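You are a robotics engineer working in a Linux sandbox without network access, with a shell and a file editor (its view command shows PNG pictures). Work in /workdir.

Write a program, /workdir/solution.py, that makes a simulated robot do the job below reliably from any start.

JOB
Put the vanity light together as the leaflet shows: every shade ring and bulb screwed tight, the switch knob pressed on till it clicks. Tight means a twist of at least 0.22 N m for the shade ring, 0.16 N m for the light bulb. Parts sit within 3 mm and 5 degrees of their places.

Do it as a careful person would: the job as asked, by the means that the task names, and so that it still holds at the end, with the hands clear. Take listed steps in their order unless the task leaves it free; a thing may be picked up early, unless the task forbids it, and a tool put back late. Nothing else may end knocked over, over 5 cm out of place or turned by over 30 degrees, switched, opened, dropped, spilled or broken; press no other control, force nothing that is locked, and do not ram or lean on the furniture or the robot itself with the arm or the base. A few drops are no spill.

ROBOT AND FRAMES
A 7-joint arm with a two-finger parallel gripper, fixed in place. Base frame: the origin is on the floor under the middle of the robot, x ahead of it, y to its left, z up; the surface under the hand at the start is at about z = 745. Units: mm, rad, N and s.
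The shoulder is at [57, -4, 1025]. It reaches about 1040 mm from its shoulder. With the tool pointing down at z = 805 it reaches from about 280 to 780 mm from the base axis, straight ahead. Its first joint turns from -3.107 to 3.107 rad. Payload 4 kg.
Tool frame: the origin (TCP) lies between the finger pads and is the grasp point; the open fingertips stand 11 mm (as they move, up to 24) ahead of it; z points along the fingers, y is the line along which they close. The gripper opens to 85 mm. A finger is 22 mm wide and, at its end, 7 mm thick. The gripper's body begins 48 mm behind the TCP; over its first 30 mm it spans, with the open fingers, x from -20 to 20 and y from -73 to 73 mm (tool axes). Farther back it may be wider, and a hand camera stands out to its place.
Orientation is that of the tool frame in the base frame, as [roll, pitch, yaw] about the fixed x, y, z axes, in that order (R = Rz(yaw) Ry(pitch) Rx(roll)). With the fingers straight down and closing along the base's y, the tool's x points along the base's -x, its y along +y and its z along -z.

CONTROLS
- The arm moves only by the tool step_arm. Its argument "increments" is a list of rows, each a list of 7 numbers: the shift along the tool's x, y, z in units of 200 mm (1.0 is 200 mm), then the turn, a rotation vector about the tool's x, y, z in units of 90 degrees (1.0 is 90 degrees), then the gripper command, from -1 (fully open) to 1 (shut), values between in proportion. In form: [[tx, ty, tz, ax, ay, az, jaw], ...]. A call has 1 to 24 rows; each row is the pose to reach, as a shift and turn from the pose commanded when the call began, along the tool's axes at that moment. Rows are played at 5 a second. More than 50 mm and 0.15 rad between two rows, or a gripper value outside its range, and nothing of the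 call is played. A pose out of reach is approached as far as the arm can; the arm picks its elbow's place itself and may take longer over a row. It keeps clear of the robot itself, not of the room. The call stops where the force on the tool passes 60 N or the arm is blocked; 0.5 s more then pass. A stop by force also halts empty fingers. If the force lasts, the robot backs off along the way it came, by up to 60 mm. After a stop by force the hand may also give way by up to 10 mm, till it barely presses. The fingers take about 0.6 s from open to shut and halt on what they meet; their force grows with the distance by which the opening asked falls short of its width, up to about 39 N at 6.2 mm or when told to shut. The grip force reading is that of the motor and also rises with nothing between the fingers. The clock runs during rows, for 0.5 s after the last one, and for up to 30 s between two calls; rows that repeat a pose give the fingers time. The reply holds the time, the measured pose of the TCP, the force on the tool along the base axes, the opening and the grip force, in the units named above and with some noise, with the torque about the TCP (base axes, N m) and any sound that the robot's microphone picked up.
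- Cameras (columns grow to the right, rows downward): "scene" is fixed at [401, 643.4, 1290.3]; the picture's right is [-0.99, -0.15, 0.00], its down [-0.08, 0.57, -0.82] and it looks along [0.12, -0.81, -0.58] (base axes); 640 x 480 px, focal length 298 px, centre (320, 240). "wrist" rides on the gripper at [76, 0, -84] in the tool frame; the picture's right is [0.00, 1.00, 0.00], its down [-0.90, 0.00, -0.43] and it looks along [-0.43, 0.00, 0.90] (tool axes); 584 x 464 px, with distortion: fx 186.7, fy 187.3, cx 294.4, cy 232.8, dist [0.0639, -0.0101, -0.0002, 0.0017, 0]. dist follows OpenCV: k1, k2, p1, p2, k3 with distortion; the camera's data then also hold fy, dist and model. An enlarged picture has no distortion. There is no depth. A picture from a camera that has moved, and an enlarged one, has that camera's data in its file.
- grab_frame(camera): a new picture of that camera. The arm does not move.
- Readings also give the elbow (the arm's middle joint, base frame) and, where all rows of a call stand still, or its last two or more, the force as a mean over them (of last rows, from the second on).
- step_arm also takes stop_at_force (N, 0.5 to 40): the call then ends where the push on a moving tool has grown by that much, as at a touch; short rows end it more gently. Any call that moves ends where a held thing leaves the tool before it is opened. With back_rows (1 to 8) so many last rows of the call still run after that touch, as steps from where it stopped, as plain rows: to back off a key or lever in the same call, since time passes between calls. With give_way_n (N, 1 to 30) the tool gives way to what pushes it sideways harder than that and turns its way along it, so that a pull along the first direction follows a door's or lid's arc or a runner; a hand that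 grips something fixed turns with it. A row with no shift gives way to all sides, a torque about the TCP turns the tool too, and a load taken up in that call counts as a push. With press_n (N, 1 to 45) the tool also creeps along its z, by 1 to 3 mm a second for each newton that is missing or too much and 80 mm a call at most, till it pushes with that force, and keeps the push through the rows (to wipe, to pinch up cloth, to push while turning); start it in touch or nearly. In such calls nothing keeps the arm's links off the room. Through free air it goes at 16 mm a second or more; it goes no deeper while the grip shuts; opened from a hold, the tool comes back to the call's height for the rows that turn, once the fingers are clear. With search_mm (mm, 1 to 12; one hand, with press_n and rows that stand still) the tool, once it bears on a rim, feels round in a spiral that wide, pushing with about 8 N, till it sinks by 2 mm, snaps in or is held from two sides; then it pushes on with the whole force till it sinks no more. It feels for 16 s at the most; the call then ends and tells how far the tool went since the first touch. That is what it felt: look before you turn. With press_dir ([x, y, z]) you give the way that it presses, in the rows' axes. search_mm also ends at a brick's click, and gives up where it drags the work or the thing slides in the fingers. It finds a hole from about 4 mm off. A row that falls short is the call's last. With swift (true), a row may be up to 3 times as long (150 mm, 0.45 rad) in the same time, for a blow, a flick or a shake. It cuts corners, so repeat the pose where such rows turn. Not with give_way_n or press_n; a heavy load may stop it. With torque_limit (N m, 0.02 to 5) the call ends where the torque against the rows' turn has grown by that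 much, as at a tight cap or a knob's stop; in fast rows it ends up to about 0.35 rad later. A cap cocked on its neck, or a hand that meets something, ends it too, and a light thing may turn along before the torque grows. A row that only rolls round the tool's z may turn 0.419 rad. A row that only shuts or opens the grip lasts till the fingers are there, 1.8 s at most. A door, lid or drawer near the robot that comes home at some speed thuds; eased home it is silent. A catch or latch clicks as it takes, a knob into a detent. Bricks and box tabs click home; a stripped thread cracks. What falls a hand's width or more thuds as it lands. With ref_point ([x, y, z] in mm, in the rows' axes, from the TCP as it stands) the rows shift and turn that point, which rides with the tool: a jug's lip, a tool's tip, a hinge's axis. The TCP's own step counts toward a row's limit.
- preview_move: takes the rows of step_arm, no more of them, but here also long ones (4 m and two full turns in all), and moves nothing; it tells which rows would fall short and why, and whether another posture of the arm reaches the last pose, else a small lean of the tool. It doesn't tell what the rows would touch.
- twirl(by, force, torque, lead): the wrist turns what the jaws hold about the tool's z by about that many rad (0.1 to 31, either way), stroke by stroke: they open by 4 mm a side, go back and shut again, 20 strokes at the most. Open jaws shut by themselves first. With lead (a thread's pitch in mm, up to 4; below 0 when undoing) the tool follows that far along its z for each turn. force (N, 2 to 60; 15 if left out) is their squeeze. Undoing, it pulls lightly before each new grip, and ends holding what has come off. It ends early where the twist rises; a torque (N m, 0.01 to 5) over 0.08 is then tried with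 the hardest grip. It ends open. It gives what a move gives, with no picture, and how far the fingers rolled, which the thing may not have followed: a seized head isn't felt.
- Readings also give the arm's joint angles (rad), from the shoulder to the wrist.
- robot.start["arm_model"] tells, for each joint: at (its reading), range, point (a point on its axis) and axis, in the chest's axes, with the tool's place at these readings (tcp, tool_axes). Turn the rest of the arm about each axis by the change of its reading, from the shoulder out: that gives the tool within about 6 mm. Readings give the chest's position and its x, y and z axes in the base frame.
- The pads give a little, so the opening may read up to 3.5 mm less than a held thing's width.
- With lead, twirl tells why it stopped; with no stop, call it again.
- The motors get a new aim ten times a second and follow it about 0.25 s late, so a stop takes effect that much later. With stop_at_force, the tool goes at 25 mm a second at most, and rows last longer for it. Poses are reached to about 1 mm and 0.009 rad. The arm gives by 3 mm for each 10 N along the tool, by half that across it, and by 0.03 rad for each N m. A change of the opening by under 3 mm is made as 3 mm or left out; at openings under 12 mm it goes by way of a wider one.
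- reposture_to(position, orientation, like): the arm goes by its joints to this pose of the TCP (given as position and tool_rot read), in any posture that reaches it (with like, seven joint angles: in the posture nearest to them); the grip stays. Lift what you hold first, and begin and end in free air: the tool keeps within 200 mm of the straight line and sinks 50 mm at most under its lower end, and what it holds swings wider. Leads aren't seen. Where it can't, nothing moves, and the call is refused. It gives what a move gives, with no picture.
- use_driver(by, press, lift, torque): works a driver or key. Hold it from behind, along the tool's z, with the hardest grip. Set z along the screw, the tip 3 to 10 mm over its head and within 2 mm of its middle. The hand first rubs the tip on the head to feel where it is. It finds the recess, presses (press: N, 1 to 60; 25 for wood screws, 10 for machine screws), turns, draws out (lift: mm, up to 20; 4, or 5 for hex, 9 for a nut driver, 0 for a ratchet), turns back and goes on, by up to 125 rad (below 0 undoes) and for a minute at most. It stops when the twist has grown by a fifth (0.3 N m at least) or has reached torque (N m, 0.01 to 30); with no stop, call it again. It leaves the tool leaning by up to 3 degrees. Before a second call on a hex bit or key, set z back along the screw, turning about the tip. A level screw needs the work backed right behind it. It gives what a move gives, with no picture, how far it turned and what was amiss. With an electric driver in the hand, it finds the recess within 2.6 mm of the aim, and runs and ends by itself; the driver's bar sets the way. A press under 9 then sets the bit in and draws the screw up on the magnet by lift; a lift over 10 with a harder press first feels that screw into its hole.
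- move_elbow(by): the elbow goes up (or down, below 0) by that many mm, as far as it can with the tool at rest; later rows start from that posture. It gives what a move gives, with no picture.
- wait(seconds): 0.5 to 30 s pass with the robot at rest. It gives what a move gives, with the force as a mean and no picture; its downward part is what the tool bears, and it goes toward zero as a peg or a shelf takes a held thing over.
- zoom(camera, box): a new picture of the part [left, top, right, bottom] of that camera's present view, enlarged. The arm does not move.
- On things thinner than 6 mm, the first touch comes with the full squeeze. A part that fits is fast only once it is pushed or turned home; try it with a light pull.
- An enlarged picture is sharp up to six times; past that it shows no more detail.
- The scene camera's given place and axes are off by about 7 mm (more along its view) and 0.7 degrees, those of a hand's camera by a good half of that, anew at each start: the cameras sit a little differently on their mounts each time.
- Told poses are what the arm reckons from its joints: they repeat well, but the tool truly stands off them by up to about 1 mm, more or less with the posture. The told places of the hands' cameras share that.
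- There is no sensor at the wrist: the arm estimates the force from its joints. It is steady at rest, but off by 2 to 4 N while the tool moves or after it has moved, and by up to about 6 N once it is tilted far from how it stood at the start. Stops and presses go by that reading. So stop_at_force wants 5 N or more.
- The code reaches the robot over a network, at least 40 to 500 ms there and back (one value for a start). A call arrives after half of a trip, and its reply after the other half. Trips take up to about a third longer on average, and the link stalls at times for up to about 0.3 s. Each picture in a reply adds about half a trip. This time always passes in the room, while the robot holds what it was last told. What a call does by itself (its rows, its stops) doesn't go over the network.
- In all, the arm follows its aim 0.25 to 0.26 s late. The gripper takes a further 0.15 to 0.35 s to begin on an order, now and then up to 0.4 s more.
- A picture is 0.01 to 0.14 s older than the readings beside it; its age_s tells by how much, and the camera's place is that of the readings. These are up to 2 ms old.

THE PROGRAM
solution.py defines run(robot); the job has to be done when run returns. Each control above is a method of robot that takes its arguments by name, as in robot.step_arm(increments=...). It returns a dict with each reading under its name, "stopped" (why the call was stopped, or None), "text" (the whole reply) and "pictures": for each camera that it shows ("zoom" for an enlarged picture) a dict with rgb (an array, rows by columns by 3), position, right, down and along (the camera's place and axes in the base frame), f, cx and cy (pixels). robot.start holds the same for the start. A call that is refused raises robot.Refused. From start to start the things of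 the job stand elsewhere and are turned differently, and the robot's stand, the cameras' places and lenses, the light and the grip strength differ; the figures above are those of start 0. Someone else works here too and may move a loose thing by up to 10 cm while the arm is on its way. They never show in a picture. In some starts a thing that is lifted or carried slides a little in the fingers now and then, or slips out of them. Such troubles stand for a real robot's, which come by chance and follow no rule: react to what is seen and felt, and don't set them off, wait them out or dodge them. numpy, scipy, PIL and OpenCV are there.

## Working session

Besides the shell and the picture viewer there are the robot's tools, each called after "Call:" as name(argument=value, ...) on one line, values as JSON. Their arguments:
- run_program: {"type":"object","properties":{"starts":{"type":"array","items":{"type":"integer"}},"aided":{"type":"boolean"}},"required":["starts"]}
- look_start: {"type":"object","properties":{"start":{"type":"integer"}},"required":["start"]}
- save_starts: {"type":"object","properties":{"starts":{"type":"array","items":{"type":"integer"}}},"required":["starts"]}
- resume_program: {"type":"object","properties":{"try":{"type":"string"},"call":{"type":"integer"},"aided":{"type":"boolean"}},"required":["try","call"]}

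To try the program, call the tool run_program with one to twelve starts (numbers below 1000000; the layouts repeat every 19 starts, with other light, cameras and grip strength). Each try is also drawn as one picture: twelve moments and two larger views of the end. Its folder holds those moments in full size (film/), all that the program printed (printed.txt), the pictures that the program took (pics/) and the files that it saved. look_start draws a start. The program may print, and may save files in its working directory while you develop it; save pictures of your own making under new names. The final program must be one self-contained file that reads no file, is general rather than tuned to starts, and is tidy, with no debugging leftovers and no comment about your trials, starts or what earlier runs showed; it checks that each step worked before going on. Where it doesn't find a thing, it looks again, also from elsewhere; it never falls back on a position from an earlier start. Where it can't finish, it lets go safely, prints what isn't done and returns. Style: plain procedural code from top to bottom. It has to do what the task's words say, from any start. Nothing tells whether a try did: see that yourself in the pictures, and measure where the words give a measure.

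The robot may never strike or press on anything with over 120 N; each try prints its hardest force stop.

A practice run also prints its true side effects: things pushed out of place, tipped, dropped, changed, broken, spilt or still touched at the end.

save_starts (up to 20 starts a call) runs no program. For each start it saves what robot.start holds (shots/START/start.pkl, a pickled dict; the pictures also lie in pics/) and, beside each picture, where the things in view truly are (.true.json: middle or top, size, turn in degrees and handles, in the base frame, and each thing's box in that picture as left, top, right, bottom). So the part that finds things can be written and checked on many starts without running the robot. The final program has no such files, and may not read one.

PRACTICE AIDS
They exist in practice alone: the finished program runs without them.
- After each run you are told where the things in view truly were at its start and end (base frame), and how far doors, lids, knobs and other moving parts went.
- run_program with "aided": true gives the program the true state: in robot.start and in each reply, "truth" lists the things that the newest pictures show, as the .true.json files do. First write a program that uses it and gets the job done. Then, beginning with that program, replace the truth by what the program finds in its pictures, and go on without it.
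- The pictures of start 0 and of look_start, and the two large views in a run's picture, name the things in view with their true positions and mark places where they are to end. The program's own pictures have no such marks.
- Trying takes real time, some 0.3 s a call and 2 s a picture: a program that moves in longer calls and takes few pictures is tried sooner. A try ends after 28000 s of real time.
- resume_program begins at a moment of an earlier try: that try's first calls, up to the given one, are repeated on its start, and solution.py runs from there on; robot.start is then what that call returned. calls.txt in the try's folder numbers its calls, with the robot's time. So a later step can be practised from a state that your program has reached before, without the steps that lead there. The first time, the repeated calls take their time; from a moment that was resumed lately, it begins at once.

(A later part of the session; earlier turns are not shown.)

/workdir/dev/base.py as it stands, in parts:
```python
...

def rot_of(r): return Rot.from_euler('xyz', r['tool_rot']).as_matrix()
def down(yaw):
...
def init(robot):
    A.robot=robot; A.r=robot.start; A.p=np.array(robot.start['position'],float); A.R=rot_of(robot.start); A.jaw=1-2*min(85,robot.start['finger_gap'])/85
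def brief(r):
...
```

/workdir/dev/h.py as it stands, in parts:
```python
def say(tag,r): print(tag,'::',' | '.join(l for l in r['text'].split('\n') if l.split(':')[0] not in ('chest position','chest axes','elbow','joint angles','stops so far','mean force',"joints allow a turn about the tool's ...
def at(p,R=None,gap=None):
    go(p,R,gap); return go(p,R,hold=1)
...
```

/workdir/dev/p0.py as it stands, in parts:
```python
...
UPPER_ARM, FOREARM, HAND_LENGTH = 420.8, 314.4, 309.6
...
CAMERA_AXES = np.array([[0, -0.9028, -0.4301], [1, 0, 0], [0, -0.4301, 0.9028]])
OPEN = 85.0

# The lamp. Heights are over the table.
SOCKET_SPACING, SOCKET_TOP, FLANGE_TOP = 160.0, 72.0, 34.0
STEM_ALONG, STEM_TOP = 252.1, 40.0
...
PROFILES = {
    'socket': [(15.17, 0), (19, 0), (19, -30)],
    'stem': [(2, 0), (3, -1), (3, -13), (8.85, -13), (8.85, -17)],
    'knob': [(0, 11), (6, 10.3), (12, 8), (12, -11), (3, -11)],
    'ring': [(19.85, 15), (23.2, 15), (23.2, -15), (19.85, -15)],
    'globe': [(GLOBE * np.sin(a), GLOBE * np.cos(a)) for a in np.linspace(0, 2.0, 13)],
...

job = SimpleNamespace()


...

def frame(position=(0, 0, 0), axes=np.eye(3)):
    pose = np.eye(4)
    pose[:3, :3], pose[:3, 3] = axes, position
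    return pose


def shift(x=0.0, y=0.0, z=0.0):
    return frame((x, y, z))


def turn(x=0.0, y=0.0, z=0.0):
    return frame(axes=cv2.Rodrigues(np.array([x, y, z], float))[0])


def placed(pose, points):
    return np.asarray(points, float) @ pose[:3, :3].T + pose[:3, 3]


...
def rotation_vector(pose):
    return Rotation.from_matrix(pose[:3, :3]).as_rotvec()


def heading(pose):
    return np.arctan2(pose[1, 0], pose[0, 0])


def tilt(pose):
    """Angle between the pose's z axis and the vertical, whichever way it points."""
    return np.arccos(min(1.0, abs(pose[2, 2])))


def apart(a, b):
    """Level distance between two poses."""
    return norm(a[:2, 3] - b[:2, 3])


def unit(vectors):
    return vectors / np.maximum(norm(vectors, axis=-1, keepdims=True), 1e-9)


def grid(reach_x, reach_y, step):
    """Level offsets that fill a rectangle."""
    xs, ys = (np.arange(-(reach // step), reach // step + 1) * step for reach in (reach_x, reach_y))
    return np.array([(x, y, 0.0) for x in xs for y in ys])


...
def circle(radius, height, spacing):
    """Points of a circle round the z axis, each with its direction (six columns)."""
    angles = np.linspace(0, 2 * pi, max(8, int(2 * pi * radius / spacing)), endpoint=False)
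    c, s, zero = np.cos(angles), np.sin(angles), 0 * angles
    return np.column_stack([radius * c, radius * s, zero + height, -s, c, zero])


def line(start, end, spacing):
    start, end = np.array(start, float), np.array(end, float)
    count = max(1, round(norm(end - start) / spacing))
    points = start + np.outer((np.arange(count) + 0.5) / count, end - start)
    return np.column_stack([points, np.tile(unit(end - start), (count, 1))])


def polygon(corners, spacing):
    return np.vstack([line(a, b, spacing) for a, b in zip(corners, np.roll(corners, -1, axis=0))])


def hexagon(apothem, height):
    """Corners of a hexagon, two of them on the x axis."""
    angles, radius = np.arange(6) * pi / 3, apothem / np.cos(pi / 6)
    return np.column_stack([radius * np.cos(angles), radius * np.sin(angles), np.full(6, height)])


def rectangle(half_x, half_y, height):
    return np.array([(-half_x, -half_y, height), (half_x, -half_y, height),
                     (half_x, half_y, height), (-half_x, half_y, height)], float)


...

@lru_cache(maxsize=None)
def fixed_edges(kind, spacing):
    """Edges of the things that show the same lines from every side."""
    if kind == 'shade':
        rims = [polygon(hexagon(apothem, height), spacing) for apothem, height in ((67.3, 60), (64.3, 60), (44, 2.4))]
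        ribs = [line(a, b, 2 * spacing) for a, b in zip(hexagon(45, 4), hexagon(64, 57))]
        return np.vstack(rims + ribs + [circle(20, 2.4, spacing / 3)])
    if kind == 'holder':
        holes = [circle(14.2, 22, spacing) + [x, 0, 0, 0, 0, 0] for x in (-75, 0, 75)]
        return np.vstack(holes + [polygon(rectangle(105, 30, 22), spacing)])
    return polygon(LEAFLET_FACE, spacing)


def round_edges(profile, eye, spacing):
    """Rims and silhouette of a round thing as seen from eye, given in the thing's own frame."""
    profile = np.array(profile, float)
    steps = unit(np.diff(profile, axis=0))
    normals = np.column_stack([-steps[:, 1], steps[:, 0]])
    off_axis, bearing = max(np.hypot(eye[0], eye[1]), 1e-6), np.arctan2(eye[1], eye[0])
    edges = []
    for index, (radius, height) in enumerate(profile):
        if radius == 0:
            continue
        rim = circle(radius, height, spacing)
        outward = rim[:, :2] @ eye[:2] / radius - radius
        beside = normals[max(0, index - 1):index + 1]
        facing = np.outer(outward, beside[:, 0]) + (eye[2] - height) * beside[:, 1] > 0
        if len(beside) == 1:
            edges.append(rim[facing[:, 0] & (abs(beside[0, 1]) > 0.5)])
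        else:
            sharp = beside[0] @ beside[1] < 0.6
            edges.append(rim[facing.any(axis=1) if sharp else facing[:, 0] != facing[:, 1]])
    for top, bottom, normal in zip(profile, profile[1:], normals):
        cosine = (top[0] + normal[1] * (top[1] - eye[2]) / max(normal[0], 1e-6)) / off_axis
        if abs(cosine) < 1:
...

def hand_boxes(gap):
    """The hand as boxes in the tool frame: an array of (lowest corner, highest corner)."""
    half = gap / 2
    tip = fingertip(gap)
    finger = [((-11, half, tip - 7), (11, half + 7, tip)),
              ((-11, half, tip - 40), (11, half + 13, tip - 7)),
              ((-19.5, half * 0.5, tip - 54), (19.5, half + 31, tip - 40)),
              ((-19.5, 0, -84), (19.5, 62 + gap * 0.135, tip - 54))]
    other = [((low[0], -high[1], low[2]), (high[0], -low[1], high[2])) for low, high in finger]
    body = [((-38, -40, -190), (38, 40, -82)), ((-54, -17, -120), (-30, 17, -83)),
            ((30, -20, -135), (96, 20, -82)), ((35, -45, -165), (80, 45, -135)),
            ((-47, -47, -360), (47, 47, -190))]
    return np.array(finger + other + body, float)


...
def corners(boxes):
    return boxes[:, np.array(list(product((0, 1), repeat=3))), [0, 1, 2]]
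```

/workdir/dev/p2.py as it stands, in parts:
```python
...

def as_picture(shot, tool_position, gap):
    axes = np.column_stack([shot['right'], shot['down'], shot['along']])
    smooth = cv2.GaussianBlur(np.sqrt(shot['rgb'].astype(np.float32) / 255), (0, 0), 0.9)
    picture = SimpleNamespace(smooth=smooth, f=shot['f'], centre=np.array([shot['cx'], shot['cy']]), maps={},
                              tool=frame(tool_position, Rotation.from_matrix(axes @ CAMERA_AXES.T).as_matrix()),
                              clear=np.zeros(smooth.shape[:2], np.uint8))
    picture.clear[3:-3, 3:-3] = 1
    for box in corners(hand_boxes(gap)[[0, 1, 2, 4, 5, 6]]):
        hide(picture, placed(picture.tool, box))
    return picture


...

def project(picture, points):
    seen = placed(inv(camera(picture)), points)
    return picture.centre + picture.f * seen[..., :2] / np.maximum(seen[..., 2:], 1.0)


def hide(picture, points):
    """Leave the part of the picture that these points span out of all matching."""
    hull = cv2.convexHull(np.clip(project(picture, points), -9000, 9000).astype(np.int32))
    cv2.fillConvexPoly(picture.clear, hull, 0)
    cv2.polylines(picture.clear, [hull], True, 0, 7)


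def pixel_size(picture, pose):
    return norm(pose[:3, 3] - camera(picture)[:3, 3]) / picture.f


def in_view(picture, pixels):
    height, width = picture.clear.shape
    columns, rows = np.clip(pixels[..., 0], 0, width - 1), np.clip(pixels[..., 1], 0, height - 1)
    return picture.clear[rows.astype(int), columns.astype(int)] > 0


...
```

```bash
cd /workdir/dev && python3 - <<'E'
s=open('p0.py').read()
s=s.replace("""    'socket': [(15.17, 0), (19, 0), (19, -30)],
""","""    'socket': [(15.17, 0), (19, 0), (19, -30)],
    'mouth': [(15.17, 0), (19, 0), (19, -3)],
""")
s=s.replace("OPEN = 85.0\n","OPEN = 85.0\nDOWN = np.diag([1.0, -1.0, -1.0, 1.0])\n")
s=s.replace("""def apart(a, b):""","""def angle_between(a, b):
    return np.arccos(np.clip((np.sum(a[:3, :3] * b[:3, :3]) - 1) / 2, -1, 1))


def distance(a, b):
    return norm(a[:3, 3] - b[:3, 3])


def apart(a, b):""")
s=s.replace("""def unit(vectors):""","""def wrapped(angle):
    return (angle + pi) % (2 * pi) - pi


def unit(vectors):""")
s=s.replace("""def hand_boxes(gap):""",'''@lru_cache(maxsize=None)
def surface(kind):
    """Points all over a thing, in its own frame."""
    if kind == 'shade':
        loops = [polygon(hexagon(45 + z * 0.36, z), 6) for z in np.linspace(0, 60, 9)]
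        return np.vstack(loops + [polygon(hexagon(a, z), 4) for a, z in ((67.5, 60), (64, 60), (36, 2), (27, 2))])[:, :3]
    if kind == 'holder':
        return np.vstack([grid(105, 30, 7.5) + [0, 0, 22], polygon(rectangle(105, 30, 10), 7)[:, :3]])
    if kind == 'leaflet':
        rows = [line((x - 6, -215, z), (x - 6, 215, z), 11) for x, z in np.linspace((0, 0), (135, 270), 28)]
        return np.vstack(rows + [polygon(rectangle(97, 210, 2) + [97, 0, 0], 11)])[:, :3]
    if kind == 'bar':
        plate = grid(285, 62, 7.75)
        plate = plate[np.hypot(np.maximum(np.abs(plate[:, 0]) - 222.5, 0), plate[:, 1]) < 63] + [0, 0, 22]
        socket = np.vstack([surface('socket') + [0, 0, SOCKET_TOP], circle(35, FLANGE_TOP, 6)[:, :3]])
        return np.vstack([plate, surface('stem') + [STEM_ALONG, 0, STEM_TOP]]
                         + [socket + [k * SOCKET_SPACING, 0, 0] for k in (-1, 0, 1)])
    profile = np.array(PROFILES[kind], float)
    section = np.vstack([np.linspace(a, b, int(norm(b - a) // 6) + 1, endpoint=False)
                         for a, b in zip(profile, profile[1:])] + [profile[-1]])
    return np.vstack([circle(radius, height, 5) for radius, height in section])[:, :3]


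@lru_cache(maxsize=None)
def part_boxes(kind):
    """A part as a stack of three boxes, in its own frame."""
    points = surface(kind)
    levels = np.linspace(points[:, 2].min(), points[:, 2].max(), 4)
    slabs = [points[(points[:, 2] > low - 4) & (points[:, 2] < high + 4)] for low, high in zip(levels, levels[1:])]
    return np.array([(slab.min(axis=0), slab.max(axis=0)) for slab in slabs])


@lru_cache(maxsize=None)
def hand_boxes(gap):''')
open('p0.py','w').write(s)
E
cat > p1.py <<'E'


# ---------------------------------------------------------------- moving the arm

def note(reply):
    """Keep the readings of a reply."""
    job.tool = frame(reply['position'], Rotation.from_euler('xyz', reply['tool_rot']).as_matrix())
    job.gap, job.joints = reply['finger_gap'], reply['joint angles']
    job.heard += str(reply.get('heard') or '')
    return reply


def rows_to(poses):
    steps = [inv(job.tool) @ pose for pose in poses]
    return [[*map(float, step[:3, 3] / 200), *map(float, rotation_vector(step) / (pi / 2)), 1 - 2 * job.opening / OPEN]
            for step in steps]


def in_steps(poses, stride, swing=0.12):
    """The poses on straight lines through these, after the first, at most a stride apart."""
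    steps = []
    for start, end in zip(poses, poses[1:]):
        way, rotation = end[:3, 3] - start[:3, 3], rotation_vector(inv(start) @ end)
        count = int(max(norm(way) / stride, norm(rotation) / swing)) + 1
        steps += [shift(*way * k / count) @ start @ turn(*rotation * k / count) for k in range(1, count + 1)]
    return steps


def check_held():
    if job.held is not None and job.gap < PARTS[job.held.kind].width * 0.5:
        raise RuntimeError(f'the {job.held.kind} slipped out of the fingers')


def follow(poses, stride=35.0):
    """Move through free air along these poses, and come to rest."""
    steps = in_steps([job.tool] + poses, stride) + poses[-1:] * 2
    for first in range(0, len(steps), 22):
        rows = steps[first:first + 22]
        reply = note(job.robot.step_arm(increments=rows_to(rows)))
        check_held()
        if reply['stopped'] or distance(job.tool, rows[-1]) > 8 or angle_between(job.tool, rows[-1]) > 0.03:
            raise RuntimeError(f'the arm did not get where it should ({reply["stopped"]})')


def feel_way(pose, force=8.0):
    """Move straight to the pose, but stop at a touch. Tells how far short the tool ended."""
    steps = in_steps([job.tool, pose], max(3.0, distance(job.tool, pose) / 22))
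    note(job.robot.step_arm(increments=rows_to(steps[:24]), stop_at_force=force))
    check_held()
    return distance(job.tool, pose)


def stand(rows, **options):
    return note(job.robot.step_arm(increments=rows_to([job.tool] * rows), **options))


def set_fingers(opening):
    job.opening = opening
    stand(4)


def can_follow(poses):
    return 'would fall short' not in job.robot.preview_move(increments=rows_to(poses))


def polar(pose):
    """A tool pose as azimuth and radius from the shoulder, height, lean (two values) and twist."""
    x, y = pose[:2, 3] - job.shoulder[:2]
    azimuth = np.arctan2(y, x)
    local = turn(z=-azimuth) @ pose @ DOWN
    lean = unit(np.array([-local[1, 2], local[0, 2]])) * np.arccos(np.clip(local[2, 2], -1, 1))
    return np.array([azimuth, np.hypot(x, y), pose[2, 3], *lean, heading(turn(*-lean) @ local)])


def from_polar(azimuth, radius, height, lean_x=0.0, lean_y=0.0, twist=0.0):
    return (shift(*job.shoulder[:2]) @ turn(z=azimuth) @ shift(radius, 0, height)
            @ turn(lean_x, lean_y) @ turn(z=twist) @ DOWN)


def wrist(pose):
    """The wrist's place as seen from the shoulder."""
    return pose[:3, 3] - HAND_LENGTH * pose[:3, 2] - job.shoulder


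def joint_angles(pose):
    """The seven joint angles for a pose within reach, with the elbow up and the wrist not flipped."""
    x, y, z = wrist(pose)
    span = min(norm((x, y, z)), UPPER_ARM + FOREARM - 0.1)
    base = np.arctan2(y, x)
    lift = np.arctan2(np.hypot(x, y), z) - np.arccos((UPPER_ARM ** 2 + span ** 2 - FOREARM ** 2) / (2 * UPPER_ARM * span))
    bend = np.arccos((span ** 2 - UPPER_ARM ** 2 - FOREARM ** 2) / (2 * UPPER_ARM * FOREARM))
    hand = turn(y=-lift - bend) @ turn(z=-base) @ pose
    swivel, flex = np.arctan2(hand[1, 2], hand[0, 2]), np.arccos(np.clip(hand[2, 2], -1, 1))
    roll = np.arctan2(hand[2, 1], hand[2, 0])
    if abs(swivel) > 2.2:
        swivel, flex, roll = wrapped(swivel + pi), -flex, wrapped(roll + pi)
    return np.array([base, lift, 0.0, bend, -swivel, flex, roll])


def within_reach(pose):
    """The pose, moved toward or away from the robot as far as the arm needs."""
    x, y, z = wrist(pose)
    level = np.hypot(x, y)
    allowed = np.clip(level, np.sqrt(max(275 ** 2 - z ** 2, 150 ** 2)), np.sqrt(max(726 ** 2 - z ** 2, 150 ** 2)))
    return shift(*np.array([x, y]) * (allowed / level - 1)) @ pose


def pointing_down(point, twist=0.0):
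    """The tool at the point, as nearly upright as the arm's reach allows."""
    azimuth, radius, height = polar(frame(point, DOWN[:3, :3]))[:3]
    poses = (from_polar(azimuth, radius, height, 0, -lean, twist) for lean in radians(np.arange(0, 60, 0.25)))
    return next(pose for pose in poses if norm(wrist(pose)) < 731)


def reposture(pose):
    """Go by the joints to a pose high in free air, and end with the elbow up."""
    note(job.robot.reposture_to(position=pose[:3, 3].tolist(), like=joint_angles(pose).tolist(),
                                orientation=Rotation.from_matrix(pose[:3, :3]).as_euler('xyz').tolist()))
    follow([pose])
E
cat > p4.py <<'E'


# ---------------------------------------------------------------- planning

def obstacles(without=(), extra=()):
    things = [(thing.kind, thing.pose) for thing in job.parts if thing is not job.held
              and not any(thing is other for other in without)]
    things += [('bar', job.bar), ('holder', job.holder), ('leaflet', job.leaflet), *extra]
    return np.vstack([placed(pose, surface(kind)) for kind, pose in things if pose is not None])


def box_clearance(pose, boxes, points):
    """The least distance, up to 30, from these boxes to the points and to the table."""
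    over_table = placed(pose, corners(boxes))[..., 2].min() - job.table
    local = (points - pose[:3, 3]) @ pose[:3, :3]
    local = local[((local > boxes[:, 0].min(axis=0) - 30) & (local < boxes[:, 1].max(axis=0) + 30)).all(axis=1), None]
    outside = np.maximum(np.maximum(boxes[:, 0] - local, local - boxes[:, 1]), 0)
    return min(over_table, np.sqrt((outside ** 2).sum(axis=2).min(initial=900.0)))


def clearance(tool, points, gap, load=None):
    """Room left round the hand, and round its load: (kind, pose in the tool frame)."""
    room = box_clearance(tool, hand_boxes(round(gap)), points)
    return room if load is None else min(room, box_clearance(tool @ load[1], part_boxes(load[0]), points))


def routes(start, end, points, gap, load=None, roll=None):
    """Ways from start to end that keep clear of everything, the more direct and lower ones first."""
    def room(poses):
        return min(clearance(pose, points, gap, load) for pose in poses)

    at_ends = min(room([start, end]), 8) - 2
    near = distance(start, end) < 130 and angle_between(start, end) < 0.6
    if near and room(in_steps([start, end], 10)) >= at_ends:
        yield [end]
    first, last = polar(start), polar(end)
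    first[5] += 0 if roll is None else wrapped(first[5] - roll) + roll - first[5]
    turns = [0, -2 * pi * np.sign(last[5] - first[5])] if abs(last[5] - first[5]) > 2.5 else [0]
    for extra, inward in product(turns, (0, 120)):
        for rise in range(0, 280, 20):
            mixes = np.linspace(first, last + [0, 0, 0, 0, 0, extra], 7)
            mixes[:, 2] = max(first[2], last[2]) + rise
            mixes[1:-1, 1] -= inward
            level = [within_reach(from_polar(*mix)) for mix in mixes]
            if all(room([pose]) > 18 for pose in level[:1] + in_steps(level, 25, 0.2)):
                if room(in_steps([start, level[0]], 10) + in_steps([level[-1], end], 10)) >= at_ends:
                    yield level + [end]
                break


def load_in_hand():
    return None if job.held is None else (job.held.kind, job.hold)


def way_to(pose):
    """A clear way from where the tool is that the arm can follow, or None."""
    ways = routes(job.tool, pose, obstacles(), job.gap, load_in_hand(), job.joints[6])
    return next((way for way in ways if can_follow(way)), None)


def travel(pose):
    way = way_to(pose)
    if way is None:
        raise RuntimeError('no clear way for the arm')
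    follow(way)


def strain(pose):
    """How awkward a pose is for the arm (inf: out of reach, or outside the area known to be free)."""
    span = norm(wrist(pose))
    outside = job.area[:, :2] @ (wrist(pose) + job.shoulder)[:2] + job.area[:, 2]
    if not 258 < span < 730 or pose[2, 2] > -0.1 or outside.max() > 130:
        return np.inf
    swivel, flex, roll = joint_angles(pose)[4:]
    if abs(flex) > 1.95 or abs(roll) > 2.85:
        return np.inf
    return ((max(span - 700, 295 - span, 0) / 35) ** 2 + (roll / 2.7) ** 4 + (swivel / 2.0) ** 4 + 0.5 * (flex < 0)
            + 0.5 * (abs(flex) < 0.25) * abs(swivel) + (tilt(pose) / 0.8) ** 2 + max(outside.max(), 0) / 100)


def best_poses(poses, rise, points, gap, count, biases=None):
    """The easiest of these poses for the open hand to come to and go from, each with its cost."""
    boxes = hand_boxes(round(gap)).copy()
    boxes[:, 0, 2] -= 50
    lowest = corners(boxes[[0, 4, 2, 6, 9, 10]]).reshape(-1, 3)
    costs = np.array([strain(pose) if (lowest @ pose[2, :3]).min() + pose[2, 3] > job.table + 2 else np.inf
                      for pose in poses]) + (0 if biases is None else biases)
    found = []
    for index in np.argsort(costs)[:np.isfinite(costs).sum()]:
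        pose = poses[index]
        if len(found) >= count and costs[index] > sorted(f[0] for f in found)[count - 1]:
            break
        if all(250 < norm(wrist(other)) < 733 for other in (pose @ shift(z=-30), shift(z=rise) @ pose)):
            room = box_clearance(pose, boxes, points)
            if room > 2:
                found.append((costs[index] + (max(8 - room, 0) / 4) ** 2, pose))
    return sorted(found, key=lambda f: f[0])[:count]


def holds(kind):
    """The ways to hold a part: (cost, the tool's pose in the part's frame)."""
    if kind == 'shade':
        wall = shift(0, 65.5, 60) @ turn(x=radians(-20))
        return [(abs(lean) + 0.02 * abs(along), wall @ shift(along, 0, -18) @ turn(y=lean) @ DOWN @ turn(z=flip) @ shift(z=-10))
                for lean in radians([0, 15, -15, 30, -30, 42, -42, 52, -52, 60, -60])
                for along in {0, -6 * round(lean)} for flip in (0, pi)]
    if kind == 'bulb':
        return [(0.8 * (lean < 0) + 2 * abs(skew), turn(y=lean) @ turn(x=skew) @ DOWN @ shift(z=-6))
                for lean in radians([0, *range(9, 85, 10), *range(-9, -85, -10)]) for skew in radians([0, 14, -14])]
    height, depth = {'knob': (7, 11), 'ring': (7, 12.5)}[kind]
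    return [(1.5 * abs(lean), shift(z=height) @ turn(y=lean) @ DOWN @ shift(z=-depth))
            for lean in radians([0, 5, -5, 12, -12, 20, -20, 30, -30, 45, -45, 60, -60])]


def spun(kind, pose, hold):
    """The tool's poses for one hold on a part, for all turns of the part that look alike."""
    count = 6 if kind == 'shade' else 24
    return [pose @ turn(z=2 * pi * k / count) @ hold for k in range(count)]


def transfers(part, goal, rise, now=None, then=None):
    """(cost, tool pose to take the part, tool pose to put it at the goal), cheapest first."""
    now = obstacles() if now is None else now
    then = obstacles([part]) if then is None else then
    opening, options = PARTS[part.kind].opening, []
    for cost, hold in holds(part.kind):
        picks = best_poses(spun(part.kind, part.pose, hold), 25, now, opening, 2)
        places = best_poses(spun(part.kind, goal, hold), rise, then, opening, 3) if picks else []
        options += [(cost + a + b + 0.1 * abs(polar(pick)[5] - polar(place)[5]), pick, place)
                    for (a, pick), (b, place) in product(picks, places)]
    return sorted(options, key=lambda option: option[0])


def backed_off(pick):
    return within_reach(pick @ shift(z=-85))


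def choose_transfer(part, goal, rise):
    """The cheapest transfer whose whole way the arm can follow from where it is: (pick, place)."""
    about = PARTS[part.kind]
    for _, pick, place in transfers(part, goal, rise)[:40]:
        load, lifted = (part.kind, inv(pick) @ part.pose), shift(z=25) @ pick
        there = next(routes(job.tool, backed_off(pick), obstacles(), about.opening, None, job.joints[6]), None)
        if there is None:
            continue
        for carry in routes(lifted, shift(z=rise) @ place, obstacles([part]), about.width, load):
            if can_follow(there + [pick, lifted] + carry + [place]):
                return pick, place
    raise RuntimeError(f'found no way to take the {part.kind} to its place')


def hiding_points(kind):
    """The points of a held part that block the view; a shade's glass does not."""
    return surface(kind)[surface(kind)[:, 2] < 5] if kind == 'shade' else surface(kind)


def viewpoint(near, target, radius):
    """Go to a pose close to near from which the camera sees a level circle past the fingers and their load."""
    probe = SimpleNamespace(tool=np.eye(4), f=187.0, centre=np.array([294.0, 233.0]), clear=np.zeros((464, 584), np.uint8))
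    probe.clear[50:-50, 70:-70] = 1
    hide_hand(probe, job.gap, load_in_hand())
    rim, points = placed(target, circle(radius, 0, 6)[:, :3]), obstacles()
    offsets = [offset + [0, 0, z] for offset in grid(90, 90, 15) for z in (0, 15, 30, 60, 90)]
    tries = 0
    for offset in sorted(offsets, key=lambda offset: norm(offset * [1, 1, 1.5])):
        pose = shift(*offset) @ near
        if (in_view(probe, project(probe, placed(inv(pose), rim))).all() and 262 < norm(wrist(pose)) < 728
                and clearance(pose, points, job.gap, load_in_hand()) > 12):
            way, tries = way_to(pose), tries + 1
            if way is not None:
                return follow(way)
            if tries == 8:
                break
    raise RuntimeError('found no place to look from')
E
python3 - <<'E'
s=open('/workdir/dev/p2.py').read()
s=s.replace("def as_picture(shot, tool_position, gap):","def as_picture(shot, tool_position, gap, load=None):")
s=s.replace("""    for box in corners(hand_boxes(gap)[[0, 1, 2, 4, 5, 6]]):
        hide(picture, placed(picture.tool, box))
    return picture
""",'''    hide_hand(picture, gap, load)
    return picture


def take_picture(box, load=None):
    reply = note(job.robot.zoom(camera='wrist', box=box))
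    return as_picture(reply['pictures']['zoom'], reply['position'], job.gap, load)


def picture_of(points, margin, load=None):
    """A picture from the hand's camera, enlarged to show these points and a margin round them."""
    lens = job.robot.start['pictures']['wrist']
    size = np.array(lens['rgb'].shape[1::-1])
    seen = placed(inv(job.tool @ job.mount), points)
    rays = seen[:, :2] / np.maximum(seen[:, 2:], 20)
    pixels = rays * (1 + lens['dist'][0] * np.minimum((rays ** 2).sum(axis=1, keepdims=True), 2)) * lens['f']
    low, high = pixels.min(axis=0), pixels.max(axis=0)
    span = size * np.clip(((high - low + 2 * margin * lens['f'] / max(seen[:, 2].mean(), 20)) / size).max(), 1 / 6, 1)
    corner = np.clip((low + high - span) / 2 + [lens['cx'], lens['cy']], 0, size - span)
    return take_picture([int(round(v)) for v in (*corner, *(corner + span))], load)
''')
s=s.replace("""def pixel_size(""","""def hide_hand(picture, gap, load):
    for box in corners(hand_boxes(round(gap))[[0, 1, 2, 4, 5, 6]]):
        hide(picture, placed(picture.tool, box))
    if load is not None:
        hide(picture, placed(picture.tool @ load[1], hiding_points(load[0])))


def pixel_size(""")
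open('/workdir/dev/p2.py','w').write(s)
s=open('/workdir/dev/p0.py').read()
s=s.replace("job = SimpleNamespace()\n","""# For each part: how many there are, the fingers' gap on it and round it, the height of its origin
# where it is set down and where it is home, how far it is held over the former before it goes on,
# and its thread's pitch, the twist to tighten it with and the height over its origin to turn it at.
PARTS = {
    'knob': SimpleNamespace(count=1, width=23.6, opening=46.0, set_at=39.4, home=38.0, rise=20.0),
    'shade': SimpleNamespace(count=3, width=2.9, opening=24.0, set_at=34.0, home=34.0, rise=46.0),
    'ring': SimpleNamespace(count=3, width=47.0, opening=66.0, set_at=61.0, home=52.0, rise=34.0,
                            pitch=3.0, torque=0.45, turn_at=22.0),
    'bulb': SimpleNamespace(count=3, width=46.4, opening=66.0, set_at=119.0, home=108.0, rise=21.0,
                            pitch=3.63, torque=0.38, turn_at=2.0),
}

job = SimpleNamespace()
""")
open('/workdir/dev/p0.py','w').write(s)
E
cat > t6.py <<'E'
import pickle,time,sys
exec(''.join(open(f'p{i}.py').read() for i in range(5)))
np.set_printoptions(precision=2,suppress=True,linewidth=170)
# check analytic joints against the arm model
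import types; exec(open('base.py').read().replace('def project','def project_'),g:={}); d=pickle.load(open('../data/33.pkl','rb')); g['A'].robot=types.SimpleNamespace(start=d['start'])
job.shoulder=np.array([60,0,1025.])
for v in ((.3,500,850,0,0,1.),(.3,600,850,.4,-.3,-2.),(-.5,450,800,-.2,-.9,.3)):
    P=from_polar(*v); q=joint_angles(P); p,R,_,_=g['fk'](q); print(polar(P),q,p-P[:3,3],np.degrees(angle_between(P,frame(p,R))))
E
python3 t6.py
```

```text
[  0.3 500.  850.   -0.    0.    1. ] [ 0.3   0.66  0.    1.6  -0.    0.89  1.  ] [-0.51  1.4  -0.07] 0.0
[  0.3 600.  850.    0.4  -0.3  -2. ] [ 0.07  0.76  0.    1.54 -0.69  0.76 -1.28] [-0.04  1.43  0.11] 0.0
[ -0.5 450.  800.   -0.2  -0.9   0.3] [-0.25  0.93  0.    2.61 -0.39 -1.28  0.34] [ 0.34  1.52 -0.06] 0.0
```

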